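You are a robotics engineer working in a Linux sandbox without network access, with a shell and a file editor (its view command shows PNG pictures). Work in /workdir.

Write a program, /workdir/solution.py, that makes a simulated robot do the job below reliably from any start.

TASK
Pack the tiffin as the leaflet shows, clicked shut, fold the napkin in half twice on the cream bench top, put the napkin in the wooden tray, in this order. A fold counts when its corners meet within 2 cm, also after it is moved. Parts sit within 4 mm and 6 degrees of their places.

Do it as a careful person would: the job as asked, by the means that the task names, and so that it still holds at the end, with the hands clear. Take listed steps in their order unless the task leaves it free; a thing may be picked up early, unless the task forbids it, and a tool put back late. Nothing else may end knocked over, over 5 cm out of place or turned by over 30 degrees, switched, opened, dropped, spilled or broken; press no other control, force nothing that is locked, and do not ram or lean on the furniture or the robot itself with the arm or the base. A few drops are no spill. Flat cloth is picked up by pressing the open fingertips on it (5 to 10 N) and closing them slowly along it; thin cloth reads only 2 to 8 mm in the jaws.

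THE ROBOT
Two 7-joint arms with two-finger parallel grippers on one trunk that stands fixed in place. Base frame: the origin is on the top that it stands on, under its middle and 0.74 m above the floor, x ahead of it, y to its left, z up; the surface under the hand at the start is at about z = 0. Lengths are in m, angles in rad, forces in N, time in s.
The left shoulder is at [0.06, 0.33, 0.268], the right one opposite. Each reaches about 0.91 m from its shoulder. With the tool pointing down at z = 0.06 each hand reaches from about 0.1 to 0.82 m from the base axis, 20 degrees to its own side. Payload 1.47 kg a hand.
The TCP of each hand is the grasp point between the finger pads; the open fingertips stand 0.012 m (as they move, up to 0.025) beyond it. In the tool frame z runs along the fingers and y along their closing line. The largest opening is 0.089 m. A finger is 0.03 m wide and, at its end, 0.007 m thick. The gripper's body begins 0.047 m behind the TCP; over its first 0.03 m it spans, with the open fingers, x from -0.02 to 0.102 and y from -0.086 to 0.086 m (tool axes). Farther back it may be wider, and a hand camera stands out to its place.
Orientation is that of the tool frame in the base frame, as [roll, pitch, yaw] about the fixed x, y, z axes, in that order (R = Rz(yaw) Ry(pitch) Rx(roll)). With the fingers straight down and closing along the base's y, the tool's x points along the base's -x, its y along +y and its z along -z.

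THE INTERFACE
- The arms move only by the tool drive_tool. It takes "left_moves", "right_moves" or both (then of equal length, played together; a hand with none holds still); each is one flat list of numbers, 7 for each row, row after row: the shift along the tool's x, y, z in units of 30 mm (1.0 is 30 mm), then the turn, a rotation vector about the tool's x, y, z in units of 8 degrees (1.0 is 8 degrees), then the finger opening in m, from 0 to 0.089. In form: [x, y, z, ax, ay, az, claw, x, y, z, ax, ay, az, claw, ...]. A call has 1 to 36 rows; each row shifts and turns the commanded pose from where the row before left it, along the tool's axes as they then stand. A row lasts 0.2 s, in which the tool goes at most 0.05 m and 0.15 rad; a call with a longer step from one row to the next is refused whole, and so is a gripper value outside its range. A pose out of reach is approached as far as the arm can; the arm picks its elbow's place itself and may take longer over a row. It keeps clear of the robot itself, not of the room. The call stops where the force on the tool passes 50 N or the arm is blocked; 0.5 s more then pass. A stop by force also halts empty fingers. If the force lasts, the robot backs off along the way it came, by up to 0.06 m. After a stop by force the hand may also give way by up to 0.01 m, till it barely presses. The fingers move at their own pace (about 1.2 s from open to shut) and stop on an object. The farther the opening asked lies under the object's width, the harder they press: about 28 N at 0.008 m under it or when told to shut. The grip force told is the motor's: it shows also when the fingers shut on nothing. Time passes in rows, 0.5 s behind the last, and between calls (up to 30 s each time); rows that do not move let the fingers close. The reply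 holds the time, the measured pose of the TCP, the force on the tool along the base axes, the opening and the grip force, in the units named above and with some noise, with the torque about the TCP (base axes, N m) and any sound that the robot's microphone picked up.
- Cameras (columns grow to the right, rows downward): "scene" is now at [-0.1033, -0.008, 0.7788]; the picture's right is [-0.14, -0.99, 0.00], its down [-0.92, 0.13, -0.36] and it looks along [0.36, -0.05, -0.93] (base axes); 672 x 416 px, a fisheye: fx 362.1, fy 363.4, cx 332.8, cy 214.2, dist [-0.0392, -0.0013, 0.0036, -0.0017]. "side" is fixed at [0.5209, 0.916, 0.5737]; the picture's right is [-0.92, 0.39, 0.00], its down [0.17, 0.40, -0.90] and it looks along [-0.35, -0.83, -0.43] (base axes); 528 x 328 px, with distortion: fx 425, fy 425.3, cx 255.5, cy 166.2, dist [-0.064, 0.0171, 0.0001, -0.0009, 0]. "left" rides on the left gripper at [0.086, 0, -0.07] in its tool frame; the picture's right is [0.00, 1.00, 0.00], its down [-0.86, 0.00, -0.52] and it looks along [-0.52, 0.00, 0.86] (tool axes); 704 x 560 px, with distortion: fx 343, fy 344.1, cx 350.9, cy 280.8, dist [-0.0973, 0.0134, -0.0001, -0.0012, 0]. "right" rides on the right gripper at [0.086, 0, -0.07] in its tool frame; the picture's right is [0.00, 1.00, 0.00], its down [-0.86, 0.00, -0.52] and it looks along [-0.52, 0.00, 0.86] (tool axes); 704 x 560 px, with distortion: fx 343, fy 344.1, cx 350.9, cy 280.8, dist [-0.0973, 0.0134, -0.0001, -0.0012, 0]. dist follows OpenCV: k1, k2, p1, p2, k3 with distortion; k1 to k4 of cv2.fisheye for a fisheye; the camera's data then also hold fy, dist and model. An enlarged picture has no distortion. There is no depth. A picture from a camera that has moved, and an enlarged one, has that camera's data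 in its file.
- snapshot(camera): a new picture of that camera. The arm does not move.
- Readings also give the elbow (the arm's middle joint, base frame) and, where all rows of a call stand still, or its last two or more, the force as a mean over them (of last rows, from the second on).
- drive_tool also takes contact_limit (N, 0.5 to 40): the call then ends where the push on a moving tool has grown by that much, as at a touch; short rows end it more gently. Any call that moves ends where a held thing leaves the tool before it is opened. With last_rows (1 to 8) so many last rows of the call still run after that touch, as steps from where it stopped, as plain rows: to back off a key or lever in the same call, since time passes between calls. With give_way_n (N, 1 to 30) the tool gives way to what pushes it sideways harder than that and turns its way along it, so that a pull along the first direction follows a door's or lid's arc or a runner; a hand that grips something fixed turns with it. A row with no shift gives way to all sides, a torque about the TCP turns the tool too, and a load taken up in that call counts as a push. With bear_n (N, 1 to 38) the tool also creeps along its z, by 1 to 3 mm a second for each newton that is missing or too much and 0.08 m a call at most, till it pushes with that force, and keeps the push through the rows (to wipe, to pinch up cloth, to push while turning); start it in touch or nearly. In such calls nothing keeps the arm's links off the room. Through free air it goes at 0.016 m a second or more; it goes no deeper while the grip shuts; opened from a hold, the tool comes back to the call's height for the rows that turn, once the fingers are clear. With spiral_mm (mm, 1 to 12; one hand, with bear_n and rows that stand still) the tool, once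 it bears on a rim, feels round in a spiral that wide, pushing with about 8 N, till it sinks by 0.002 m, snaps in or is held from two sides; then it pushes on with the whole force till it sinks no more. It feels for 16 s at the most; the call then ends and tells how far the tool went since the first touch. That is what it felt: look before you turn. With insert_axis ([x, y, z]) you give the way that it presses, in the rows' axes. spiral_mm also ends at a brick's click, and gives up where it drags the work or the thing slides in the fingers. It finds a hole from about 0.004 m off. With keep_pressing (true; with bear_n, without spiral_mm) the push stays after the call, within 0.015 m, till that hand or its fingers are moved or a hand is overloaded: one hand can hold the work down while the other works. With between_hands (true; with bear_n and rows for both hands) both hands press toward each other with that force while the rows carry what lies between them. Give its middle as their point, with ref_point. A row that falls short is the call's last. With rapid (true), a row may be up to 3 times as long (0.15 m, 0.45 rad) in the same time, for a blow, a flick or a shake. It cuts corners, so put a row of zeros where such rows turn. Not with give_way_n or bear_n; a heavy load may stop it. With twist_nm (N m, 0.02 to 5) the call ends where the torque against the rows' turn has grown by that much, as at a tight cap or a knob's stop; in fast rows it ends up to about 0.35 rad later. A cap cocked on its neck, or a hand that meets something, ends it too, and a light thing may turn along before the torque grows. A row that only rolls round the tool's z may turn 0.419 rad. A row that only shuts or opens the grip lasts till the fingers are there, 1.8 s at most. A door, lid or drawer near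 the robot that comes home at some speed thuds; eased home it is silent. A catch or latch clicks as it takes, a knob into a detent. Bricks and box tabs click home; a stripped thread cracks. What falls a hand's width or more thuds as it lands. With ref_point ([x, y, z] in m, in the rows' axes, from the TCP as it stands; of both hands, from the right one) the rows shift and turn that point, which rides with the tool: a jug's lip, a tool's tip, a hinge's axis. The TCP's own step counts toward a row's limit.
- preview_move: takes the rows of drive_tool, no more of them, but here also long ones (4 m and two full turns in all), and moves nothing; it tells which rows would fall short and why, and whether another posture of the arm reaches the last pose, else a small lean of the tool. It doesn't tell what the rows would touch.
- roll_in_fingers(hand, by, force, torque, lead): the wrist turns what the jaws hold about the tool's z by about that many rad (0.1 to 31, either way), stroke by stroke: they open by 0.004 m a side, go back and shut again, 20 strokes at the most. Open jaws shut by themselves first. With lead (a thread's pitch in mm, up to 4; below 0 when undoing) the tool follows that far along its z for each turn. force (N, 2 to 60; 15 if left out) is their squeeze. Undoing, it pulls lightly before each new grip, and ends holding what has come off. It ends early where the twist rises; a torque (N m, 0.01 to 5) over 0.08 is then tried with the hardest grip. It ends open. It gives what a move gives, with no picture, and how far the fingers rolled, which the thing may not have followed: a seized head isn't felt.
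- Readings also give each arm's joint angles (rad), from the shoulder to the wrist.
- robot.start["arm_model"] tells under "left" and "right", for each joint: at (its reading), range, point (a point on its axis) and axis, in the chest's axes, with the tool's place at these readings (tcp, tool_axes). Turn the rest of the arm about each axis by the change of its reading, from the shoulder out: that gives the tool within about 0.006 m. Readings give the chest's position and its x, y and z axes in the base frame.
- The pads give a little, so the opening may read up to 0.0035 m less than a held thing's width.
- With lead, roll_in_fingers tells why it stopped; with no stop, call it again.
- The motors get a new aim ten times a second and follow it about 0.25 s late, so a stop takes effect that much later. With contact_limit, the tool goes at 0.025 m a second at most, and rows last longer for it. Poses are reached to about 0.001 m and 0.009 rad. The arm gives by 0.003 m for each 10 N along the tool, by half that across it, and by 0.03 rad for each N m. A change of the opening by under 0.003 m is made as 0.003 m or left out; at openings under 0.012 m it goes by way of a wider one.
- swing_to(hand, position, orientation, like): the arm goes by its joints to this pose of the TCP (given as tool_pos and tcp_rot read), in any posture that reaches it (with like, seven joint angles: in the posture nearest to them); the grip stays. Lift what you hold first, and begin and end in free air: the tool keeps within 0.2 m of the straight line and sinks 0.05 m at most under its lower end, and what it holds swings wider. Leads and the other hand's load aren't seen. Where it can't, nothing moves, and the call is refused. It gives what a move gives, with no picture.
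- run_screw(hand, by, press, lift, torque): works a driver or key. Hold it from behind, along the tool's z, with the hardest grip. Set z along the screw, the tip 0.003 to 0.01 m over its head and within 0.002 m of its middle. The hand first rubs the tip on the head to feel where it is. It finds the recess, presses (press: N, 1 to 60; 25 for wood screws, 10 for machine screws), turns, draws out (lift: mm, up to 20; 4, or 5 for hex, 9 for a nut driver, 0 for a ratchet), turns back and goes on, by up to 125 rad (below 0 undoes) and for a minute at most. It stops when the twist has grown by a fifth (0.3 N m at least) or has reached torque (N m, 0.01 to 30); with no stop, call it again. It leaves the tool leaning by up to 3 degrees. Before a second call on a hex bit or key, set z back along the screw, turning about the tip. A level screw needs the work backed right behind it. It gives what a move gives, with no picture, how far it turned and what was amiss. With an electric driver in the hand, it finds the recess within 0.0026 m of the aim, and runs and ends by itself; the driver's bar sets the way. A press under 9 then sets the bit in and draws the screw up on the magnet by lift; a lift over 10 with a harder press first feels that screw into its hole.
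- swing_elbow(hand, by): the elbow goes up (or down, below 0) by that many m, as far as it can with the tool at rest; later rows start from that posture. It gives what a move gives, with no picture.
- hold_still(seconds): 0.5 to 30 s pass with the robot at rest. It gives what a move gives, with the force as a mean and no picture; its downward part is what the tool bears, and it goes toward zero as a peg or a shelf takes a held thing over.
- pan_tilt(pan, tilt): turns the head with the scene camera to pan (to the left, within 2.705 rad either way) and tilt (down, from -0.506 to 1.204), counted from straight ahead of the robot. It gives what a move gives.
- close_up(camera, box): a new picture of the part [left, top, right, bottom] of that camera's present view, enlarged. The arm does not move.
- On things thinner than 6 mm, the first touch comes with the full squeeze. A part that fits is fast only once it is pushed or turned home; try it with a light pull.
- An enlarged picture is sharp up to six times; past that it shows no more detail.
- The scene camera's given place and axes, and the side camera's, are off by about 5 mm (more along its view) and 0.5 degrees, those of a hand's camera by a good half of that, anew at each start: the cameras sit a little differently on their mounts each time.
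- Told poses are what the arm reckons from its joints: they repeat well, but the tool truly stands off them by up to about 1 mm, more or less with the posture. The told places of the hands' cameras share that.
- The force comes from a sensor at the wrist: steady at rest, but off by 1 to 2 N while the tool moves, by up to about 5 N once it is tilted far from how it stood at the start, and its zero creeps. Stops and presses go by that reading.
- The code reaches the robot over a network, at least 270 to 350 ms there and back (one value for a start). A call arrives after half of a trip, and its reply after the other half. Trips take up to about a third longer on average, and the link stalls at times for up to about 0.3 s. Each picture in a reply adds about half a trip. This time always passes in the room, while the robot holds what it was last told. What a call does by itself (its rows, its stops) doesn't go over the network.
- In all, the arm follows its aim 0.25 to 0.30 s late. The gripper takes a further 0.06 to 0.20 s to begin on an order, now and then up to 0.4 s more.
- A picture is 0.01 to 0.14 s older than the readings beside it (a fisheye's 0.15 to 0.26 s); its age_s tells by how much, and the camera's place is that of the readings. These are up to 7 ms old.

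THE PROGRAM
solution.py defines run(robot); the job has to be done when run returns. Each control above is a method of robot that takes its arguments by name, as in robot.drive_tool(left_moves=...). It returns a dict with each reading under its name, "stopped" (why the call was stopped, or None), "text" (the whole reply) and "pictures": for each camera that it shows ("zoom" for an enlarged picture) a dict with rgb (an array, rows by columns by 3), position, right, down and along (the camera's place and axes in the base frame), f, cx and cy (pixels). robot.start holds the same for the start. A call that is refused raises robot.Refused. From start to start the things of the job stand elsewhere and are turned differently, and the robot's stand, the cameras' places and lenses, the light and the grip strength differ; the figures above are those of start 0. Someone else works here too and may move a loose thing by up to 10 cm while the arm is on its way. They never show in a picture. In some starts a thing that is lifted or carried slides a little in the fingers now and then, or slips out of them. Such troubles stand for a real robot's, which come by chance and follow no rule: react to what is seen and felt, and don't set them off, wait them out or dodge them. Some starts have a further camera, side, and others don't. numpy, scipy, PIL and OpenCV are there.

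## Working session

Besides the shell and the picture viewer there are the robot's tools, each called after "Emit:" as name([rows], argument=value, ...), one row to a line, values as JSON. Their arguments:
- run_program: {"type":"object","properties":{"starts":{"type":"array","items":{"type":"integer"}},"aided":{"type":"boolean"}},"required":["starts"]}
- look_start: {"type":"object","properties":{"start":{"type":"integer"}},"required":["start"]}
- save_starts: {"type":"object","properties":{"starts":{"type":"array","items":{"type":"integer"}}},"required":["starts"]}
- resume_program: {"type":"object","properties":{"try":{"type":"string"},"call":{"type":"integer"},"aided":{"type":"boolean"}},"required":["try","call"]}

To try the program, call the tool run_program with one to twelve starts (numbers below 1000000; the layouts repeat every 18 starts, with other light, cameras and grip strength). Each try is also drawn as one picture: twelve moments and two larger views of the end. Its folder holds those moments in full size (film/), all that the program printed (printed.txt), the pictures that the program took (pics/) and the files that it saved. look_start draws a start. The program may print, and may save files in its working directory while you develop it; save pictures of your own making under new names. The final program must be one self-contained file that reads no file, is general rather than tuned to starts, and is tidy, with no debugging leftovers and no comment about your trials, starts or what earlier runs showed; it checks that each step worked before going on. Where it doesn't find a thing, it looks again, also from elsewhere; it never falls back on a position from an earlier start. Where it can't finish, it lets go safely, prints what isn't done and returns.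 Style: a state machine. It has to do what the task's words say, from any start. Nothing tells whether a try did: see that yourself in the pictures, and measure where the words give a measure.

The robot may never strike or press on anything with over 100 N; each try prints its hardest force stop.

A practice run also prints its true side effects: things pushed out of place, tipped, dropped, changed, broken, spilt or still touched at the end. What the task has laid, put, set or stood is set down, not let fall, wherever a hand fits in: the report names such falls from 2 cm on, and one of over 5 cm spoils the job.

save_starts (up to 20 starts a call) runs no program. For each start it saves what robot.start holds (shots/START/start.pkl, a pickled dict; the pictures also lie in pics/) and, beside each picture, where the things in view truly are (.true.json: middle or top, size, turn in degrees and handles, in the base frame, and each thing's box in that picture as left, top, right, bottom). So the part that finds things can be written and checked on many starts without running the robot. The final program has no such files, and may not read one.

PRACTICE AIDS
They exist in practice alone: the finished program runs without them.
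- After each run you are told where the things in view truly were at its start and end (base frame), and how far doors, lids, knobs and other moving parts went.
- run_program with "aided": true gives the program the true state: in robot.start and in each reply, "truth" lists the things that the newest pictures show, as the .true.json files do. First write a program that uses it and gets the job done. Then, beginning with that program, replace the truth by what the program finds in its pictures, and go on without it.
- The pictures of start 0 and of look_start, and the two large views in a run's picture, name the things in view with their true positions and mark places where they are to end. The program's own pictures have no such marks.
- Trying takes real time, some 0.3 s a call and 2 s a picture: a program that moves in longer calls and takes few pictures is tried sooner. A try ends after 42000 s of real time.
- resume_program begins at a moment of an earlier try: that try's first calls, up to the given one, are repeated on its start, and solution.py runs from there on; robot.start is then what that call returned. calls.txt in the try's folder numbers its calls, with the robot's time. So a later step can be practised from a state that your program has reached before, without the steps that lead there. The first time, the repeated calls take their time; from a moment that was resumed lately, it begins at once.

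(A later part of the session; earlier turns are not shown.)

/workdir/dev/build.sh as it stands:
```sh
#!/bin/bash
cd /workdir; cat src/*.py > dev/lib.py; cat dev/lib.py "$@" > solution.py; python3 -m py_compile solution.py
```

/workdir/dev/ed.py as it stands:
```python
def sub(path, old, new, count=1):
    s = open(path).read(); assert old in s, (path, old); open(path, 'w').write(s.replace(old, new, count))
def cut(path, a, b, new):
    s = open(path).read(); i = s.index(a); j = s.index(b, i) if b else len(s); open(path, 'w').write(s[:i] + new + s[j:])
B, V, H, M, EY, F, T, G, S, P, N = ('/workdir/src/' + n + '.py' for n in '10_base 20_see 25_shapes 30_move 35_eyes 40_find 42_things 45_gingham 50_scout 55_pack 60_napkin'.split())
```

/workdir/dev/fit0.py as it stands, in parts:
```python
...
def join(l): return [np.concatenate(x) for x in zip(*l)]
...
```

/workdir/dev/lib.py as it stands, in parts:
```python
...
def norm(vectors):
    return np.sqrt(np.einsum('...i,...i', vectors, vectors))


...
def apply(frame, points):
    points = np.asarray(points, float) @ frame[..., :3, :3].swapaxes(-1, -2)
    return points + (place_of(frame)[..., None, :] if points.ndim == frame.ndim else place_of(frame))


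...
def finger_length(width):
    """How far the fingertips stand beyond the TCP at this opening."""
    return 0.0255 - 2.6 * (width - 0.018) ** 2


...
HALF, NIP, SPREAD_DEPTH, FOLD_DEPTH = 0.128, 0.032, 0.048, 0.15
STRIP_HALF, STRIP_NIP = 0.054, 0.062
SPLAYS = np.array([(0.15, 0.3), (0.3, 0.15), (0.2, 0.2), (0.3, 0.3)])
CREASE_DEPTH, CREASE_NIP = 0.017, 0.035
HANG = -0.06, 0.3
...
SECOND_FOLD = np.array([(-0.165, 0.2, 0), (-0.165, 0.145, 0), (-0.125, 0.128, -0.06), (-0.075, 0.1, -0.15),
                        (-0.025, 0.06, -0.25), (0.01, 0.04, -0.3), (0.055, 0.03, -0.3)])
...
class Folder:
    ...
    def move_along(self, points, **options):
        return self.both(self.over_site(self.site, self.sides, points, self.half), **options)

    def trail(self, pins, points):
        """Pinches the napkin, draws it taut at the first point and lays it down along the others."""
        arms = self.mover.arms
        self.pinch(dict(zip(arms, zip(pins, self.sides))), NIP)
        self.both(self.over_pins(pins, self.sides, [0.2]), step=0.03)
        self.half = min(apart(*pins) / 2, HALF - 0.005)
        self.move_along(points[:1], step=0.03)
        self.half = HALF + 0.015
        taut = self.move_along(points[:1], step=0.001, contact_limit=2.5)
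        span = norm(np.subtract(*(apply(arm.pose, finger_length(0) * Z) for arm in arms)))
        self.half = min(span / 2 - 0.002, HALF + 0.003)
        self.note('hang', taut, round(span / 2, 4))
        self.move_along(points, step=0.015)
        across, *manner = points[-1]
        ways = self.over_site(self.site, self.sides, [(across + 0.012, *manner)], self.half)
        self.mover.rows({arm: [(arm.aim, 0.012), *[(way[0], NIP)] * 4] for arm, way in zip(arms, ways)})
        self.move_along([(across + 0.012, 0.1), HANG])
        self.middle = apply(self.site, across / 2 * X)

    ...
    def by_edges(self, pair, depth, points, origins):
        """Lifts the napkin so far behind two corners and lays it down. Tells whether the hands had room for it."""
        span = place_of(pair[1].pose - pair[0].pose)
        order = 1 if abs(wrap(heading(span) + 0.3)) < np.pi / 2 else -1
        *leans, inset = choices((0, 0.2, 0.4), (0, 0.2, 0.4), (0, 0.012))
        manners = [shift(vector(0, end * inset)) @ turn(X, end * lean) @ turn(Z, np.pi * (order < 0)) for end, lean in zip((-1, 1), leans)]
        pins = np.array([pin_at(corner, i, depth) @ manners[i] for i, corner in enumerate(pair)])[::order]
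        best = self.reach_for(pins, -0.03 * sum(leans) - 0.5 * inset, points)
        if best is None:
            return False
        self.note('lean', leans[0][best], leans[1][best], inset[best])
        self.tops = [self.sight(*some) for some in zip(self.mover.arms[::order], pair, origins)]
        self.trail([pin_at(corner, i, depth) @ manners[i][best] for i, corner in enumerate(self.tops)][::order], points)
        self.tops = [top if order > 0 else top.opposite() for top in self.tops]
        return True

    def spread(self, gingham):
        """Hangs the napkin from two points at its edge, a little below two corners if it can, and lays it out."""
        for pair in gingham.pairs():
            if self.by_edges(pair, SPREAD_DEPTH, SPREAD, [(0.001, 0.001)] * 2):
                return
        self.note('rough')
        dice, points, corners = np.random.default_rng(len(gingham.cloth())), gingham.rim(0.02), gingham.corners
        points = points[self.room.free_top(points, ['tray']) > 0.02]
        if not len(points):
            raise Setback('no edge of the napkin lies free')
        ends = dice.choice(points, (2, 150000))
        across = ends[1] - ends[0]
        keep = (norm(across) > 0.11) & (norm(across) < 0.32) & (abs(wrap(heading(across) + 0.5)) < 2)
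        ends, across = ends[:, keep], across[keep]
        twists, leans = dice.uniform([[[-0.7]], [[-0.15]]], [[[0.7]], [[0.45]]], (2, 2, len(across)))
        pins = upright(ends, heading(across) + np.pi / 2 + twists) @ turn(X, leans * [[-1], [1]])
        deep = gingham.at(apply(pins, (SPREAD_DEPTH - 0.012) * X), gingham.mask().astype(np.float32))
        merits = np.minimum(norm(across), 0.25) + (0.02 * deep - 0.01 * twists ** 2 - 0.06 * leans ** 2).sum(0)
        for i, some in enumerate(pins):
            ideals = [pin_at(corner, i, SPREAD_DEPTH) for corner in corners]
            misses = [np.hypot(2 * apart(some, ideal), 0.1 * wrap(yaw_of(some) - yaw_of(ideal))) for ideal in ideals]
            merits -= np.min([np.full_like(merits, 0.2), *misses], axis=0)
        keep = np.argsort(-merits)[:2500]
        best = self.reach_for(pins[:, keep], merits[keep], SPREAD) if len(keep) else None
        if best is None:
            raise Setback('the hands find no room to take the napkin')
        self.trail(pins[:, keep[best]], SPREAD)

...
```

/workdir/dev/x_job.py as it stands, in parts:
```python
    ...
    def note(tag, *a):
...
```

```bash
cd /workdir && cat > /tmp/p1.py <<'EOF'
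from ed import *
sub(N, '''    def trail(self, pins, points):
        """Pinches the napkin, draws it taut at the first point and lays it down along the others."""''', '''    def trail(self, pins, points, half=None):
        """Pinches the napkin, draws it taut at the first point and lays it down along the others."""''')
sub(N, '''        self.half = HALF + 0.015
        taut = self.move_along(points[:1], step=0.001, contact_limit=2.5)
        span = norm(np.subtract(*(apply(arm.pose, finger_length(0) * Z) for arm in arms)))
        self.half = min(span / 2 - 0.002, HALF + 0.003)
        self.note('hang', taut, round(span / 2, 4))
''', '''        if half is None or TAUT:
            self.half = HALF + 0.015
            taut = self.move_along(points[:1], step=0.001, contact_limit=2.5)
            span = norm(np.subtract(*(apply(arm.pose, finger_length(0) * Z) for arm in arms)))
            half = min(span / 2 - 0.002, HALF + 0.003)
            self.note('hang', taut, round(span / 2, 4))
        self.half = half
''')
sub(N, '''for i, corner in enumerate(self.tops)][::order], points)''', '''for i, corner in enumerate(self.tops)][::order], points,
                   HALF - inset[best] - SLACK)''')
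sub(N, '''[(0.001, 0.001)] * 2''', '''[(0.016, 0.016)] * 2''')
sub(N, '''STRIP_HALF, STRIP_NIP = 0.054, 0.062
''', '''STRIP_HALF, STRIP_NIP = 0.054, 0.062
TAUT, SLACK = True, 0.0
''')
EOF
PYTHONPATH=dev python3 /tmp/p1.py && cat > dev/v1.py <<'EOF'
PROBE,WANT,TRAY=False,-1,False
def leaning(l): return SECOND_FOLD*[1,1,l/0.3]
SV=dict(F150={},F146=dict(FOLD_DEPTH=.146),F144=dict(FOLD_DEPTH=.14375),F141=dict(FOLD_DEPTH=.141),T={},N=dict(TAUT=False),L3={},L6=dict(SECOND_FOLD=leaning(.6)),L8=dict(SECOND_FOLD=leaning(.8)))
def V(*names): return ' '.join(names), {k:v for n in names for k,v in SV[n].items()}
VARIANTS={2:V('F150','N','L6'),6:V('F146','N','L3'),5:V('F144','N','L8'),3:V('F141','N','L6'),7:V('F146','T','L6'),1:V('F144','T','L3'),
          4:V('F141','T','L3'),8:V('F144','N','L3'),17:V('F146','N','L6'),15:V('F146','T','L8'),0:V('F144','N','L6'),11:V('F141','N','L8')}
EOF
dev/build.sh dev/x_common.py dev/x_job.py dev/e_n.py dev/v1.py && python3 -c "import solution"
```

```text
(no output)
```

Emit:
run_program(starts=[0,1,2,3,4,5,6,7,8,11,15,17], aided=true)

```text
start 0: the program ran to its end; ended at 350 s after 134 calls; force stops 0; side effects: none; picture: runs/105_start0/film.png
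truly, at the start (base frame, m): tiffin carrier middle [0.337, -0.1, 0.077], turned -47.0 degrees; yellow tin middle [0.459, 0.267, 0.029], turned -85.0 degrees; green tin middle [0.467, 0.115, 0.029], turned -90.0 degrees; red tin middle [0.35, 0.235, 0.029], turned -90.0 degrees; pickle pot middle [0.26, 0.272, 0.022], turned -90.0 degrees; steel cover middle [0.35, 0.115, 0.022], turned -90.0 degrees; tiffin spoon middle [0.209, 0.27, 0.066], turned -90.0 degrees; salt pot middle [0.26, 0.208, 0.027], turned -90.0 degrees; pickle lid middle [0.26, 0.145, 0.016], turned 90.0 degrees; carrying handle middle [0.113, 0.155, 0.007], turned -118.0 degrees; salt lid middle [0.26, 0.077, 0.016], turned 90.0 degrees; napkin middle [0.356, -0.279, 0.014], its own corners [[0.338, -0.331, 0.001], [0.257, -0.278, 0.03], [0.316, -0.133, 0.001], [0.498, -0.3, 0.0]], 40% lying open; cream bench top top [0.332, -0.175, 0.0], turned 90.0 degrees; napkin tray top [0.311, -0.555, 0.005], turned -101.0 degrees; leaflet middle [0.589, -0.278, 0.133], turned -95.0 degrees; yellow chopping board middle [0.352, 0.175, 0.023], turned -90.0 degrees
truly, at the end (base frame, m): tiffin carrier middle [0.394, 0.41, 0.077], turned -44.0 degrees; yellow tin middle [0.459, 0.267, 0.029], turned -85.0 degrees; green tin middle [0.467, 0.115, 0.029], turned -90.0 degrees; red tin middle [0.35, 0.235, 0.029], turned -90.0 degrees; pickle pot middle [0.26, 0.272, 0.022], turned -90.0 degrees; steel cover middle [0.35, 0.115, 0.022], turned -90.0 degrees; tiffin spoon middle [0.209, 0.27, 0.066], turned -90.0 degrees; salt pot middle [0.26, 0.208, 0.027], turned -90.0 degrees; pickle lid middle [0.26, 0.145, 0.016], turned 90.0 degrees; carrying handle middle [0.113, 0.155, 0.007], turned -118.0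 degrees; salt lid middle [0.26, 0.077, 0.016], turned 90.0 degrees; napkin middle [0.255, -0.124, 0.002], its own corners [[0.407, -0.06, 0.006], [0.106, -0.062, 0.002], [0.099, -0.098, 0.001], [0.405, -0.085, 0.001]], 46% lying open; cream bench top top [0.332, -0.175, 0.0], turned 90.0 degrees; napkin tray top [0.311, -0.555, 0.005], turned -101.0 degrees; leaflet middle [0.589, -0.278, 0.133], turned -95.0 degrees; yellow chopping board middle [0.352, 0.175, 0.023], turned -90.0 degrees
F144 N L6: [survey: the board is not to be seen] cleared 1 spreads 1 S short[36,25] along[-8,-3] z6 | [check_strip: the corners of the first fold do not meet] sense None me] + np.minimum(gaps, 0.015), 'there is no room for the second fold')
  File "solution.py", line 558, in best_of
    raise Setback(complaint)
<run_path>.Setback: there is no room for the second fold

start 1: the program ran to its end; ended at 364 s after 123 calls; force stops 0; side effects: none; picture: runs/105_start1/film.png
truly, at the start (base frame, m): tiffin carrier middle [0.271, 0.029, 0.077], turned -91.0 degrees; yellow tin middle [0.462, 0.327, 0.029], turned -92.0 degrees; green tin middle [0.457, 0.207, 0.029], turned -92.0 degrees; red tin middle [0.345, 0.332, 0.029], turned -92.0 degrees; pickle pot middle [0.257, 0.372, 0.022], turned -92.0 degrees; steel cover middle [0.336, 0.185, 0.022], turned 90.0 degrees; tiffin spoon middle [0.206, 0.372, 0.066], turned -92.0 degrees; salt pot middle [0.254, 0.308, 0.027], turned -92.0 degrees; pickle lid middle [0.251, 0.245, 0.016], turned 88.0 degrees; carrying handle middle [0.156, 0.197, 0.014], turned 128.0 degrees; salt lid middle [0.249, 0.177, 0.016], turned 88.0 degrees; napkin middle [0.356, -0.18, 0.014], its own corners [[0.338, -0.231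, 0.001], [0.256, -0.178, 0.03], [0.315, -0.033, 0.001], [0.505, -0.216, 0.003]], 41% lying open; cream bench top top [0.332, -0.075, 0.0], turned 90.0 degrees; napkin tray top [0.317, -0.454, 0.005], turned -84.0 degrees; leaflet middle [0.603, -0.175, 0.133], turned -87.0 degrees; yellow chopping board middle [0.345, 0.272, 0.023], turned -92.0 degrees
truly, at the end (base frame, m): tiffin carrier middle [0.38, 0.52, 0.077], turned -92.0 degrees; yellow tin middle [0.462, 0.327, 0.029], turned -92.0 degrees; green tin middle [0.457, 0.207, 0.029], turned -92.0 degrees; red tin middle [0.345, 0.332, 0.029], turned -92.0 degrees; pickle pot middle [0.257, 0.372, 0.022], turned -92.0 degrees; steel cover middle [0.336, 0.185, 0.022], turned 90.0 degrees; tiffin spoon middle [0.206, 0.372, 0.066], turned -92.0 degrees; salt pot middle [0.254, 0.308, 0.027], turned -92.0 degrees; pickle lid middle [0.251, 0.245, 0.016], turned 88.0 degrees; carrying handle middle [0.156, 0.197, 0.014], turned 128.0 degrees; salt lid middle [0.249, 0.177, 0.016], turned 88.0 degrees; napkin middle [0.29, -0.02, 0.005], its own corners [[0.341, 0.059, 0.028], [0.335, 0.054, 0.001], [0.365, 0.017, 0.002], [0.347, 0.051, 0.001]], 25% lying open; cream bench top top [0.332, -0.075, 0.0], turned 90.0 degrees; napkin tray top [0.317, -0.454, 0.005], turned -84.0 degrees; yellow chopping board middle [0.345, 0.272, 0.023], turned -92.0 degrees; leaflet middle [0.603, -0.175, 0.133], turned -87.0 degrees
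F144 T L3: spreads 1 S short[39,25] along[-9,-7] z4 | [check_strip: the corners of the first fold do not meet] sense None w [37, 37] hung x[20,31,16] y[21,51,16] | quarter x[4,14,-7] y[9,46,3] =55 |

start 2: the program ran to its end; ended at 418 s after 144 calls; force stops 0; side effects: none; picture: runs/105_start2/film.png
truly, at the start (base frame, m): tiffin carrier middle [0.328, 0.181, 0.077], turned -31.0 degrees; yellow tin middle [0.467, 0.535, 0.029], turned -90.0 degrees; green tin middle [0.467, 0.415, 0.029], turned -90.0 degrees; red tin middle [0.35, 0.535, 0.029], turned -90.0 degrees; pickle pot middle [0.26, 0.572, 0.022], turned -90.0 degrees; steel cover middle [0.35, 0.415, 0.022], turned -90.0 degrees; tiffin spoon middle [0.209, 0.57, 0.066], turned -90.0 degrees; salt pot middle [0.26, 0.508, 0.027], turned -90.0 degrees; pickle lid middle [0.26, 0.445, 0.016], turned 90.0 degrees; carrying handle middle [0.17, 0.498, 0.015], turned 160.0 degrees; salt lid middle [0.26, 0.377, 0.016], turned 90.0 degrees; napkin middle [0.355, 0.018, 0.015], its own corners [[0.338, -0.031, 0.001], [0.257, 0.022, 0.03], [0.317, 0.166, 0.009], [0.483, -0.006, 0.001]], 41% lying open; cream bench top top [0.332, 0.125, 0.0], turned 90.0 degrees; napkin tray top [0.319, -0.227, 0.005], turned -88.0 degrees; leaflet middle [0.598, 0.008, 0.133], turned -87.0 degrees; red tape gun middle [0.241, 0.939, 0.029], turned 10.0 degrees
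truly, at the end (base frame, m): tiffin carrier middle [0.4, 0.712, 0.077], turned -29.0 degrees; yellow tin middle [0.467, 0.535, 0.029], turned -90.0 degrees; green tin middle [0.467, 0.415, 0.029], turned -90.0 degrees; red tin middle [0.35, 0.535, 0.029], turned -90.0 degrees; pickle pot middle [0.26, 0.572, 0.022], turned -90.0 degrees; steel cover middle [0.35, 0.415, 0.022], turned -90.0 degrees; tiffin spoon middle [0.209, 0.57, 0.066], turned -90.0 degrees; salt pot middle [0.26, 0.508, 0.027], turned -90.0 degrees; pickle lid middle [0.26, 0.445, 0.016], turned 90.0 degrees; carrying handle middle [0.17, 0.498, 0.015], turned 160.0 degrees; salt lid middle [0.26, 0.377, 0.016], turned 90.0 degrees; napkin middle [0.298, 0.001, 0.003], its own corners [[0.372, 0.075, 0.006], [0.366, 0.07, 0.001], [0.382, 0.06, 0.001], [0.374, 0.073, 0.001]], 27% lying open; cream bench top top [0.332, 0.125, 0.0], turned 90.0 degrees; napkin tray top [0.318, -0.23, 0.005], turned -88.0 degrees; leaflet middle [0.598, 0.008, 0.133], turned -87.0 degrees; wooden tray middle [0.318, -0.23, 0.011], turned -88.0 degrees
F150 N L6: cleared 1 spreads 1 S short[7,1] along[-8,-5] z3 | sense -1 w [108, 36] hung x[4,18,4] y[2,15,1] | quarter x[2,11,-6] y[2,15,5] =19 |

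start 3: the program ran to its end; ended at 365 s after 131 calls; force stops 0; side effects: none; picture: runs/105_start3/film.png
truly, at the start (base frame, m): tiffin carrier middle [0.334, 0.198, 0.077], turned -71.0 degrees; yellow tin middle [0.467, 0.535, 0.029], turned -90.0 degrees; green tin middle [0.467, 0.415, 0.029], turned -90.0 degrees; red tin middle [0.35, 0.535, 0.029], turned -90.0 degrees; pickle pot middle [0.26, 0.572, 0.022], turned -90.0 degrees; steel cover middle [0.35, 0.415, 0.022], turned -90.0 degrees; tiffin spoon middle [0.209, 0.57, 0.066], turned -90.0 degrees; salt pot middle [0.26, 0.508, 0.027], turned -90.0 degrees; pickle lid middle [0.26, 0.445, 0.016], turned 90.0 degrees; carrying handle middle [0.138, 0.514, 0.007], turned -94.0 degrees; salt lid middle [0.26, 0.377, 0.016], turned 90.0 degrees; napkin middle [0.355, 0.02, 0.015], its own corners [[0.338, -0.031, 0.001], [0.256, 0.022, 0.03], [0.313, 0.161, 0.019], [0.499, -0.002, 0.0]], 39% lying open; cream bench top top [0.332, 0.125, 0.0], turned 90.0 degrees; napkin tray top [0.329, -0.225, 0.005], turned -90.0 degrees; leaflet middle [0.591, 0.012, 0.133], turned -92.0 degrees; red tape gun middle [0.241, 0.939, 0.029], turned 10.0 degrees
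truly, at the end (base frame, m): tiffin carrier middle [0.384, 0.715, 0.077], turned -72.0 degrees; yellow tin middle [0.467, 0.535, 0.029], turned -90.0 degrees; green tin middle [0.467, 0.415, 0.029], turned -90.0 degrees; red tin middle [0.35, 0.535, 0.029], turned -90.0 degrees; pickle pot middle [0.26, 0.572, 0.022], turned -90.0 degrees; steel cover middle [0.35, 0.415, 0.022], turned -90.0 degrees; tiffin spoon middle [0.209, 0.57, 0.066], turned -90.0 degrees; salt pot middle [0.26, 0.508, 0.027], turned -90.0 degrees; pickle lid middle [0.26, 0.445, 0.016], turned 90.0 degrees; carrying handle middle [0.138, 0.514, 0.007], turned -94.0 degrees; salt lid middle [0.26, 0.377, 0.016], turned 90.0 degrees; napkin middle [0.288, 0.029, 0.002], its own corners [[0.442, 0.089, 0.004], [0.14, 0.092, 0.001], [0.133, 0.063, 0.001], [0.44, 0.063, 0.001]], 47% lying open; cream bench top top [0.332, 0.125, 0.0], turned 90.0 degrees; napkin tray top [0.329, -0.225, 0.005], turned -90.0 degrees; wooden tray middle [0.329, -0.225, 0.011], turned -90.0 degrees; leaflet middle [0.59, 0.012, 0.133], turned -92.0 degrees
F141 N L6: cleared 1 spreads 1 S short[29,26] along[-7,-2] z4 | [check_strip: the corners of the first fold do not meet] sense None 
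  File "solution.py", line 2134, in sight
    raise Setback('the napkin no longer lies as it did')
<run_path>.Setback: the napkin no longer lies as it did

start 4: the program ran to its end; ended at 427 s after 141 calls; force stops 0; side effects: none; picture: runs/105_start4/film.png
truly, at the start (base frame, m): tiffin carrier middle [0.328, 0.012, 0.077], turned 55.0 degrees; yellow tin middle [0.467, 0.335, 0.029], turned -90.0 degrees; green tin middle [0.467, 0.215, 0.029], turned -90.0 degrees; red tin middle [0.35, 0.335, 0.029], turned -90.0 degrees; pickle pot middle [0.26, 0.372, 0.022], turned -90.0 degrees; steel cover middle [0.35, 0.215, 0.022], turned -90.0 degrees; tiffin spoon middle [0.209, 0.37, 0.066], turned -90.0 degrees; salt pot middle [0.26, 0.308, 0.027], turned -90.0 degrees; pickle lid middle [0.26, 0.245, 0.016], turned 90.0 degrees; carrying handle middle [0.113, 0.197, 0.007], turned -28.0 degrees; salt lid middle [0.26, 0.177, 0.016], turned 90.0 degrees; napkin middle [0.356, -0.179, 0.015], its own corners [[0.338, -0.231, 0.001], [0.256, -0.178, 0.03], [0.315, -0.034, 0.006], [0.496, -0.2, 0.0]], 40% lying open; cream bench top top [0.332, -0.075, 0.0], turned 90.0 degrees; napkin tray top [0.312, -0.454, 0.005], turned -92.0 degrees; leaflet middle [0.592, -0.15, 0.133], turned -95.0 degrees; yellow chopping board middle [0.352, 0.275, 0.023], turned -90.0 degrees
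truly, at the end (base frame, m): tiffin carrier middle [0.424, 0.544, 0.077], turned 72.0 degrees; yellow tin middle [0.467, 0.335, 0.029], turned -90.0 degrees; green tin middle [0.467, 0.215, 0.029], turned -90.0 degrees; red tin middle [0.35, 0.335, 0.029], turned -90.0 degrees; pickle pot middle [0.26, 0.372, 0.022], turned -90.0 degrees; steel cover middle [0.35, 0.215, 0.022], turned -90.0 degrees; tiffin spoon middle [0.209, 0.37, 0.066], turned -90.0 degrees; salt pot middle [0.26, 0.308, 0.027], turned -90.0 degrees; pickle lid middle [0.26, 0.245, 0.016], turned 90.0 degrees; carrying handle middle [0.113, 0.197, 0.007], turned -28.0 degrees; salt lid middle [0.26, 0.177, 0.016], turned 90.0 degrees; napkin middle [0.289, -0.034, 0.004], its own corners [[0.333, 0.055, 0.005], [0.317, 0.048, 0.001], [0.352, 0.021, 0.002], [0.348, 0.029, 0.003]], 25% lying open; cream bench top top [0.332, -0.075, 0.0], turned 90.0 degrees; napkin tray top [0.312, -0.454, 0.005], turned -92.0 degrees; leaflet middle [0.588, -0.149, 0.133], turned -96.0 degrees; yellow chopping board middle [0.352, 0.275, 0.023], turned -90.0 degrees
F141 T L3: cleared 1 spreads 1 S short[28,27] along[-7,-1] z5 | [check_strip: the corners of the first fold do not meet] sense None w [32, 37] hung x[9,19,2] y[23,34,0] | quarter x[4,5,-17] y[30,39,0] =44 |

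start 5: the program ran to its end; ended at 341 s after 116 calls; force stops 0; side effects: napkin is still touched; picture: runs/105_start5/film.png
truly, at the start (base frame, m): tiffin carrier middle [0.271, 0.188, 0.077], turned -104.0 degrees; yellow tin middle [0.459, 0.515, 0.029], turned -94.0 degrees; green tin middle [0.451, 0.395, 0.029], turned -94.0 degrees; red tin middle [0.343, 0.523, 0.029], turned -94.0 degrees; pickle pot middle [0.255, 0.566, 0.022], turned -94.0 degrees; steel cover middle [0.334, 0.403, 0.022], turned -94.0 degrees; tiffin spoon middle [0.204, 0.568, 0.066], turned -94.0 degrees; salt pot middle [0.251, 0.502, 0.027], turned -94.0 degrees; pickle lid middle [0.246, 0.44, 0.016], turned 86.0 degrees; carrying handle middle [0.153, 0.507, 0.014], turned 143.0 degrees; salt lid middle [0.242, 0.372, 0.016], turned 86.0 degrees; napkin middle [0.356, 0.021, 0.014], its own corners [[0.338, -0.031, 0.001], [0.256, 0.022, 0.03], [0.314, 0.165, 0.01], [0.506, -0.016, 0.003]], 42% lying open; cream bench top top [0.332, 0.125, 0.0], turned 90.0 degrees; napkin tray top [0.326, -0.224, 0.005], turned -88.0 degrees; leaflet middle [0.615, 0.078, 0.133], turned -91.0 degrees; red tape gun middle [0.241, 0.939, 0.029], turned 10.0 degrees
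truly, at the end (base frame, m): tiffin carrier middle [0.377, 0.712, 0.077], turned -105.0 degrees; yellow tin middle [0.459, 0.515, 0.029], turned -94.0 degrees; green tin middle [0.451, 0.395, 0.029], turned -94.0 degrees; red tin middle [0.343, 0.523, 0.029], turned -94.0 degrees; pickle pot middle [0.255, 0.566, 0.022], turned -94.0 degrees; steel cover middle [0.334, 0.403, 0.022], turned -94.0 degrees; tiffin spoon middle [0.204, 0.568, 0.066], turned -94.0 degrees; salt pot middle [0.251, 0.502, 0.027], turned -94.0 degrees; pickle lid middle [0.246, 0.44, 0.016], turned 86.0 degrees; carrying handle middle [0.153, 0.507, 0.014], turned 143.0 degrees; salt lid middle [0.242, 0.372, 0.016], turned 86.0 degrees; napkin middle [0.316, 0.002, 0.143], its own corners [[0.353, 0.065, 0.076], [0.305, 0.053, 0.073], [0.329, 0.025, 0.059], [0.311, 0.049, 0.07]], 8% lying open; cream bench top top [0.332, 0.125, 0.0], turned 90.0 degrees; napkin tray top [0.326, -0.224, 0.005], turned -88.0 degrees; wooden tray middle [0.326, -0.224, 0.011], turned -88.0 degrees; leaflet middle [0.615, 0.078, 0.133], turned -91.0 degrees
F144 N L8: spreads 1 S short[34,25] along[-10,-7] z3 | [check_strip: the corners of the first fold do not meet] sense None w [35, 32] hung x[5,16,3] y[16,41,13] | ({stopped or "out of reach"})')
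<run_path>.FellShort: a move fell short (stopped in row 1 (right hand): the arm was blocked (forearm on something outside); the commanded pose is now the measured one)

start 6: the program ran to its end; ended at 408 s after 150 calls; force stops 0; side effects: none; picture: runs/105_start6/film.png
truly, at the start (base frame, m): tiffin carrier middle [0.325, -0.078, 0.077], turned 115.0 degrees; yellow tin middle [0.459, 0.233, 0.029], turned -90.0 degrees; green tin middle [0.458, 0.113, 0.029], turned -90.0 degrees; red tin middle [0.342, 0.266, 0.029], turned 176.0 degrees; pickle pot middle [0.252, 0.271, 0.022], turned -90.0 degrees; steel cover middle [0.341, 0.114, 0.022], turned -90.0 degrees; tiffin spoon middle [0.201, 0.27, 0.066], turned -90.0 degrees; salt pot middle [0.224, 0.213, 0.027], turned 171.0 degrees; pickle lid middle [0.252, 0.144, 0.016], turned 90.0 degrees; carrying handle middle [0.146, 0.168, 0.007], turned 102.0 degrees; salt lid middle [0.251, 0.076, 0.016], turned 90.0 degrees; napkin middle [0.355, -0.281, 0.014], its own corners [[0.338, -0.331, 0.001], [0.257, -0.277, 0.03], [0.315, -0.147, 0.022], [0.478, -0.305, 0.001]], 39% lying open; cream bench top top [0.332, -0.175, 0.0], turned 90.0 degrees; napkin tray top [0.26, -0.611, 0.005], turned -93.0 degrees; yellow chopping board middle [0.344, 0.174, 0.023], turned -90.0 degrees; leaflet middle [0.577, -0.263, 0.133], turned -92.0 degrees
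truly, at the end (base frame, m): tiffin carrier middle [0.417, 0.441, 0.077], turned 104.0 degrees; yellow tin middle [0.459, 0.233, 0.029], turned -90.0 degrees; green tin middle [0.458, 0.113, 0.029], turned -90.0 degrees; red tin middle [0.342, 0.266, 0.029], turned 176.0 degrees; pickle pot middle [0.252, 0.271, 0.022], turned -90.0 degrees; steel cover middle [0.341, 0.114, 0.022], turned -90.0 degrees; tiffin spoon middle [0.201, 0.27, 0.066], turned -90.0 degrees; salt pot middle [0.224, 0.213, 0.027], turned 171.0 degrees; pickle lid middle [0.252, 0.144, 0.016], turned 90.0 degrees; carrying handle middle [0.146, 0.168, 0.007], turned 102.0 degrees; salt lid middle [0.251, 0.076, 0.016], turned 90.0 degrees; napkin middle [0.279, -0.073, 0.003], its own corners [[0.342, 0.011, 0.008], [0.343, -0.004, 0.001], [0.377, -0.03, 0.001], [0.347, 0.006, 0.001]], 28% lying open; cream bench top top [0.332, -0.175, 0.0], turned 90.0 degrees; napkin tray top [0.26, -0.611, 0.005], turned -93.0 degrees; yellow chopping board middle [0.344, 0.174, 0.023], turned -90.0 degrees; leaflet middle [0.577, -0.263, 0.133], turned -92.0 degrees
F146 N L3: cleared 1 spreads 1 S short[8,15] along[-15,-15] z5 | sense -1 w [31, 37] hung x[9,40,13] y[14,45,16] | quarter x[5,35,1] y[5,41,15] =54 | [check_quarter: the corners of the second fold do not meet]

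start 7: the program ran to its end; ended at 409 s after 137 calls; force stops 0; side effects: napkin is still touched; picture: runs/105_start7/film.png
truly, at the start (base frame, m): tiffin carrier middle [0.37, 0.217, 0.077], turned 174.0 degrees; yellow tin middle [0.467, 0.535, 0.029], turned -90.0 degrees; green tin middle [0.466, 0.392, 0.029], turned 170.0 degrees; red tin middle [0.35, 0.535, 0.029], turned -90.0 degrees; pickle pot middle [0.26, 0.572, 0.022], turned -90.0 degrees; steel cover middle [0.35, 0.415, 0.022], turned -90.0 degrees; tiffin spoon middle [0.209, 0.57, 0.066], turned -90.0 degrees; salt pot middle [0.26, 0.508, 0.027], turned -90.0 degrees; pickle lid middle [0.26, 0.445, 0.016], turned 90.0 degrees; carrying handle middle [0.105, 0.463, 0.007], turned -61.0 degrees; salt lid middle [0.236, 0.345, 0.014], turned 68.0 degrees; napkin middle [0.356, 0.02, 0.014], its own corners [[0.338, -0.031, 0.001], [0.256, 0.022, 0.03], [0.316, 0.167, 0.002], [0.502, -0.007, 0.0]], 41% lying open; cream bench top top [0.332, 0.125, 0.0], turned 90.0 degrees; napkin tray top [0.332, -0.26, 0.005], turned -90.0 degrees; leaflet middle [0.598, 0.063, 0.133], turned -93.0 degrees; red tape gun middle [0.241, 0.939, 0.029], turned 10.0 degrees
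truly, at the end (base frame, m): tiffin carrier middle [0.389, 0.759, 0.077], turned 172.0 degrees; yellow tin middle [0.467, 0.535, 0.029], turned -90.0 degrees; green tin middle [0.466, 0.392, 0.029], turned 170.0 degrees; red tin middle [0.35, 0.535, 0.029], turned -90.0 degrees; pickle pot middle [0.26, 0.572, 0.022], turned -90.0 degrees; steel cover middle [0.35, 0.415, 0.022], turned -90.0 degrees; tiffin spoon middle [0.209, 0.57, 0.066], turned -90.0 degrees; salt pot middle [0.26, 0.508, 0.027], turned -90.0 degrees; pickle lid middle [0.26, 0.445, 0.016], turned 90.0 degrees; carrying handle middle [0.105, 0.463, 0.007], turned -61.0 degrees; salt lid middle [0.236, 0.345, 0.014], turned 68.0 degrees; napkin middle [0.315, 0.021, 0.004], its own corners [[0.388, 0.085, 0.005], [0.367, 0.11, 0.001], [0.389, 0.1, 0.001], [0.391, 0.084, 0.003]], 26% lying open; cream bench top top [0.332, 0.125, 0.0], turned 90.0 degrees; napkin tray top [0.332, -0.26, 0.005], turned -90.0 degrees; wooden tray middle [0.332, -0.26, 0.011], turned -90.0 degrees; leaflet middle [0.594, 0.065, 0.133], turned -94.0 degrees
F146 T L6: cleared 1 spreads 1 S short[4,1] along[-5,-2] z3 | sense -1 w [32, 27] hung x[4,7,-11] y[-1,-13,-24] | 
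  File "solution.py", line 819, in judge
    raise FellShort(f'a move fell short ({stopped or "out of reach"})')
<run_path>.FellShort: a move fell short (out of reach)

start 8: the program ran to its end; ended at 386 s after 137 calls; force stops 0; side effects: none; picture: runs/105_start8/film.png
truly, at the start (base frame, m): tiffin carrier middle [0.311, 0.247, 0.077], turned 177.0 degrees; yellow tin middle [0.456, 0.579, 0.029], turned -6.0 degrees; green tin middle [0.466, 0.393, 0.029], turned -22.0 degrees; red tin middle [0.337, 0.558, 0.029], turned -2.0 degrees; pickle pot middle [0.25, 0.57, 0.022], turned -88.0 degrees; steel cover middle [0.346, 0.416, 0.022], turned -88.0 degrees; tiffin spoon middle [0.199, 0.566, 0.066], turned -88.0 degrees; salt pot middle [0.253, 0.506, 0.027], turned -88.0 degrees; pickle lid middle [0.255, 0.443, 0.016], turned 92.0 degrees; carrying handle middle [0.112, 0.441, 0.007], turned -34.0 degrees; salt lid middle [0.257, 0.375, 0.016], turned 92.0 degrees; napkin middle [0.355, 0.021, 0.014], its own corners [[0.338, -0.031, 0.001], [0.256, 0.022, 0.03], [0.315, 0.167, 0.001], [0.493, 0.004, 0.0]], 40% lying open; cream bench top top [0.332, 0.125, 0.0], turned 90.0 degrees; napkin tray top [0.315, -0.224, 0.005], turned -90.0 degrees; leaflet middle [0.579, 0.043, 0.133], turned -85.0 degrees; red tape gun middle [0.241, 0.939, 0.029], turned 10.0 degrees
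truly, at the end (base frame, m): tiffin carrier middle [0.391, 0.754, 0.077], turned 178.0 degrees; yellow tin middle [0.456, 0.579, 0.029], turned -6.0 degrees; green tin middle [0.466, 0.393, 0.029], turned -22.0 degrees; red tin middle [0.337, 0.558, 0.029], turned -2.0 degrees; pickle pot middle [0.25, 0.57, 0.022], turned -88.0 degrees; steel cover middle [0.346, 0.416, 0.022], turned -88.0 degrees; tiffin spoon middle [0.199, 0.566, 0.066], turned -88.0 degrees; salt pot middle [0.253, 0.506, 0.027], turned -88.0 degrees; pickle lid middle [0.255, 0.443, 0.016], turned 92.0 degrees; carrying handle middle [0.112, 0.441, 0.007], turned -34.0 degrees; salt lid middle [0.257, 0.375, 0.016], turned 92.0 degrees; napkin middle [0.292, 0.018, 0.006], its own corners [[0.361, 0.09, 0.004], [0.333, 0.091, 0.001], [0.367, 0.055, 0.002], [0.364, 0.062, 0.003]], 23% lying open; cream bench top top [0.332, 0.125, 0.0], turned 90.0 degrees; napkin tray top [0.315, -0.224, 0.005], turned -90.0 degrees; leaflet middle [0.579, 0.043, 0.133], turned -85.0 degrees; wooden tray middle [0.315, -0.224, 0.011], turned -90.0 degrees
F144 N L3: cleared 1 spreads 1 S short[28,27] along[-6,-3] z3 | [check_strip: the corners of the first fold do not meet] sense None w [39, 62] hung x[6,16,0] y[24,38,-8] | quarter x[0,2,-28] y[28,35,-4] =50 |

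start 11: the program ran to its end; ended at 289 s after 105 calls; force stops 0; side effects: none; picture: runs/105_start11/film.png
truly, at the start (base frame, m): tiffin carrier middle [0.324, 0.013, 0.077], turned -7.0 degrees; yellow tin middle [0.467, 0.335, 0.029], turned -90.0 degrees; green tin middle [0.467, 0.215, 0.029], turned -90.0 degrees; red tin middle [0.35, 0.335, 0.029], turned -90.0 degrees; pickle pot middle [0.268, 0.374, 0.022], turned -116.0 degrees; steel cover middle [0.35, 0.215, 0.022], turned -90.0 degrees; tiffin spoon middle [0.209, 0.37, 0.066], turned -90.0 degrees; salt pot middle [0.26, 0.308, 0.027], turned -90.0 degrees; pickle lid middle [0.26, 0.245, 0.016], turned 90.0 degrees; carrying handle middle [0.147, 0.217, 0.013], turned 21.0 degrees; salt lid middle [0.26, 0.177, 0.016], turned 90.0 degrees; napkin middle [0.357, -0.18, 0.014], its own corners [[0.338, -0.231, 0.001], [0.256, -0.178, 0.03], [0.318, -0.038, 0.02], [0.507, -0.217, 0.003]], 42% lying open; cream bench top top [0.332, -0.075, 0.0], turned 90.0 degrees; napkin tray top [0.307, -0.456, 0.005], turned -82.0 degrees; leaflet middle [0.602, -0.094, 0.133], turned -87.0 degrees; yellow chopping board middle [0.352, 0.275, 0.023], turned -90.0 degrees
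truly, at the end (base frame, m): tiffin carrier middle [0.406, 0.516, 0.077], turned -15.0 degrees; yellow tin middle [0.467, 0.335, 0.029], turned -90.0 degrees; green tin middle [0.467, 0.215, 0.029], turned -90.0 degrees; red tin middle [0.35, 0.335, 0.029], turned -90.0 degrees; pickle pot middle [0.268, 0.374, 0.022], turned -116.0 degrees; steel cover middle [0.35, 0.215, 0.022], turned -90.0 degrees; tiffin spoon middle [0.209, 0.37, 0.066], turned -90.0 degrees; salt pot middle [0.26, 0.308, 0.027], turned -90.0 degrees; pickle lid middle [0.26, 0.245, 0.016], turned 90.0 degrees; carrying handle middle [0.147, 0.217, 0.013], turned 21.0 degrees; salt lid middle [0.26, 0.177, 0.016], turned 90.0 degrees; napkin middle [0.244, -0.098, 0.002], its own corners [[0.399, -0.041, 0.005], [0.096, -0.034, 0.002], [0.088, -0.062, 0.001], [0.392, -0.065, 0.001]], 46% lying open; cream bench top top [0.332, -0.075, 0.0], turned 90.0 degrees; napkin tray top [0.307, -0.456, 0.005], turned -82.0 degrees; leaflet middle [0.602, -0.094, 0.133], turned -87.0 degrees; yellow chopping board middle [0.352, 0.275, 0.023], turned -90.0 degrees
F141 N L8: spreads 1 [check_strip: there is no clear way for the arm] sense None f.sense=WANT*(-1 if st['s']>0 else 1); f.offsets=[-f.sense*d for d in values.get('toward',(0,0))]
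                                                                                
KeyError: 's'

start 15: the program ran to its end; ended at 225 s after 95 calls; force stops 0; side effects: none; picture: runs/105_start15/film.png
truly, at the start (base frame, m): tiffin carrier middle [0.364, 0.229, 0.077], turned 69.0 degrees; yellow tin middle [0.467, 0.535, 0.029], turned -90.0 degrees; green tin middle [0.467, 0.415, 0.029], turned -90.0 degrees; red tin middle [0.35, 0.535, 0.029], turned -90.0 degrees; pickle pot middle [0.26, 0.572, 0.022], turned -90.0 degrees; steel cover middle [0.35, 0.415, 0.022], turned -90.0 degrees; tiffin spoon middle [0.209, 0.57, 0.066], turned -90.0 degrees; salt pot middle [0.26, 0.508, 0.027], turned -90.0 degrees; pickle lid middle [0.247, 0.419, 0.016], turned 20.0 degrees; carrying handle middle [0.141, 0.475, 0.007], turned 103.0 degrees; salt lid middle [0.224, 0.358, 0.016], turned 88.0 degrees; napkin middle [0.356, 0.02, 0.014], its own corners [[0.338, -0.031, 0.001], [0.256, 0.02, 0.026], [0.322, 0.168, 0.001], [0.48, -0.002, 0.001]], 40% lying open; cream bench top top [0.332, 0.125, 0.0], turned 90.0 degrees; napkin tray top [0.313, -0.199, 0.005], turned -80.0 degrees; leaflet middle [0.58, 0.026, 0.133], turned -91.0 degrees; red tape gun middle [0.241, 0.939, 0.029], turned 10.0 degrees
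truly, at the end (base frame, m): tiffin carrier middle [0.421, 0.728, 0.077], turned 69.0 degrees; yellow tin middle [0.467, 0.535, 0.029], turned -90.0 degrees; green tin middle [0.467, 0.415, 0.029], turned -90.0 degrees; red tin middle [0.35, 0.535, 0.029], turned -90.0 degrees; pickle pot middle [0.26, 0.572, 0.022], turned -90.0 degrees; steel cover middle [0.35, 0.415, 0.022], turned -90.0 degrees; tiffin spoon middle [0.209, 0.57, 0.066], turned -90.0 degrees; salt pot middle [0.26, 0.508, 0.027], turned -90.0 degrees; pickle lid middle [0.247, 0.419, 0.016], turned 20.0 degrees; carrying handle middle [0.141, 0.475, 0.007], turned 103.0 degrees; salt lid middle [0.224, 0.358, 0.016], turned 88.0 degrees; napkin middle [0.356, 0.02, 0.014], its own corners [[0.338, -0.031, 0.001], [0.256, 0.02, 0.026], [0.322, 0.168, 0.001], [0.48, -0.002, 0.001]], 40% lying open; cream bench top top [0.332, 0.125, 0.0], turned 90.0 degrees; napkin tray top [0.313, -0.199, 0.005], turned -80.0 degrees; leaflet middle [0.58, 0.026, 0.133], turned -91.0 degrees; wooden tray middle [0.313, -0.199, 0.011], turned -80.0 degrees
F146 T L8: [spread the napkin no longer lies as it did ] [spread the napkin no longer lies as it did ] [spread the napkin no longer lies as it did ] spreads 2 
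  File "solution.py", line 2354, in by_edges
    span = place_of(pair[1].pose - pair[0].pose)
                    
TypeError: 'NoneType' object is not subscriptable

start 17: the program ran to its end; ended at 302 s after 115 calls; force stops 0; side effects: none; picture: runs/105_start17/film.png
truly, at the start (base frame, m): tiffin carrier middle [0.309, 0.25, 0.077], turned -102.0 degrees; yellow tin middle [0.417, 0.585, 0.029], turned -90.0 degrees; green tin middle [0.417, 0.465, 0.029], turned -90.0 degrees; red tin middle [0.307, 0.613, 0.029], turned 103.0 degrees; pickle pot middle [0.21, 0.622, 0.022], turned -90.0 degrees; steel cover middle [0.307, 0.505, 0.022], turned -91.0 degrees; tiffin spoon middle [0.159, 0.62, 0.066], turned -90.0 degrees; salt pot middle [0.206, 0.509, 0.027], turned -4.0 degrees; pickle lid middle [0.295, 0.403, 0.016], turned 152.0 degrees; carrying handle middle [0.098, 0.454, 0.012], turned -44.0 degrees; salt lid middle [0.21, 0.427, 0.016], turned 90.0 degrees; napkin middle [0.306, 0.07, 0.015], its own corners [[0.288, 0.019, 0.001], [0.206, 0.072, 0.03], [0.262, 0.203, 0.031], [0.458, 0.036, 0.003]], 39% lying open; cream bench top top [0.282, 0.175, 0.0], turned 90.0 degrees; napkin tray top [0.264, -0.183, 0.005], turned -85.0 degrees; leaflet middle [0.555, 0.062, 0.133], turned -91.0 degrees; wooden tray middle [0.264, -0.183, 0.011], turned -85.0 degrees
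truly, at the end (base frame, m): tiffin carrier middle [0.377, 0.768, 0.077], turned -102.0 degrees; yellow tin middle [0.417, 0.585, 0.029], turned -90.0 degrees; green tin middle [0.417, 0.465, 0.029], turned -90.0 degrees; red tin middle [0.307, 0.613, 0.029], turned 103.0 degrees; pickle pot middle [0.21, 0.622, 0.022], turned -90.0 degrees; steel cover middle [0.307, 0.505, 0.022], turned -91.0 degrees; tiffin spoon middle [0.159, 0.62, 0.066], turned -90.0 degrees; salt pot middle [0.206, 0.509, 0.027], turned -4.0 degrees; pickle lid middle [0.295, 0.403, 0.016], turned 152.0 degrees; carrying handle middle [0.098, 0.454, 0.012], turned -44.0 degrees; salt lid middle [0.21, 0.427, 0.016], turned 90.0 degrees; napkin middle [0.276, 0.084, 0.002], its own corners [[0.443, 0.121, 0.002], [0.148, 0.185, 0.002], [0.133, 0.181, 0.001], [0.431, 0.13, 0.002]], 50% lying open; cream bench top top [0.282, 0.175, 0.0], turned 90.0 degrees; napkin tray top [0.264, -0.183, 0.005], turned -85.0 degrees; leaflet middle [0.555, 0.062, 0.133], turned -91.0 degrees; wooden tray middle [0.264, -0.183, 0.011], turned -85.0 degrees
F146 N L6: [survey: the board is not to be seen] spreads 1 S short[7,-6] along[-14,-14] z2 | sense -1 me] + np.minimum(gaps, 0.015), 'there is no room for the second fold')
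  File "solution.py", line 558, in best_of
    raise Setback(complaint)
<run_path>.Setback: there is no room for the second fold
```

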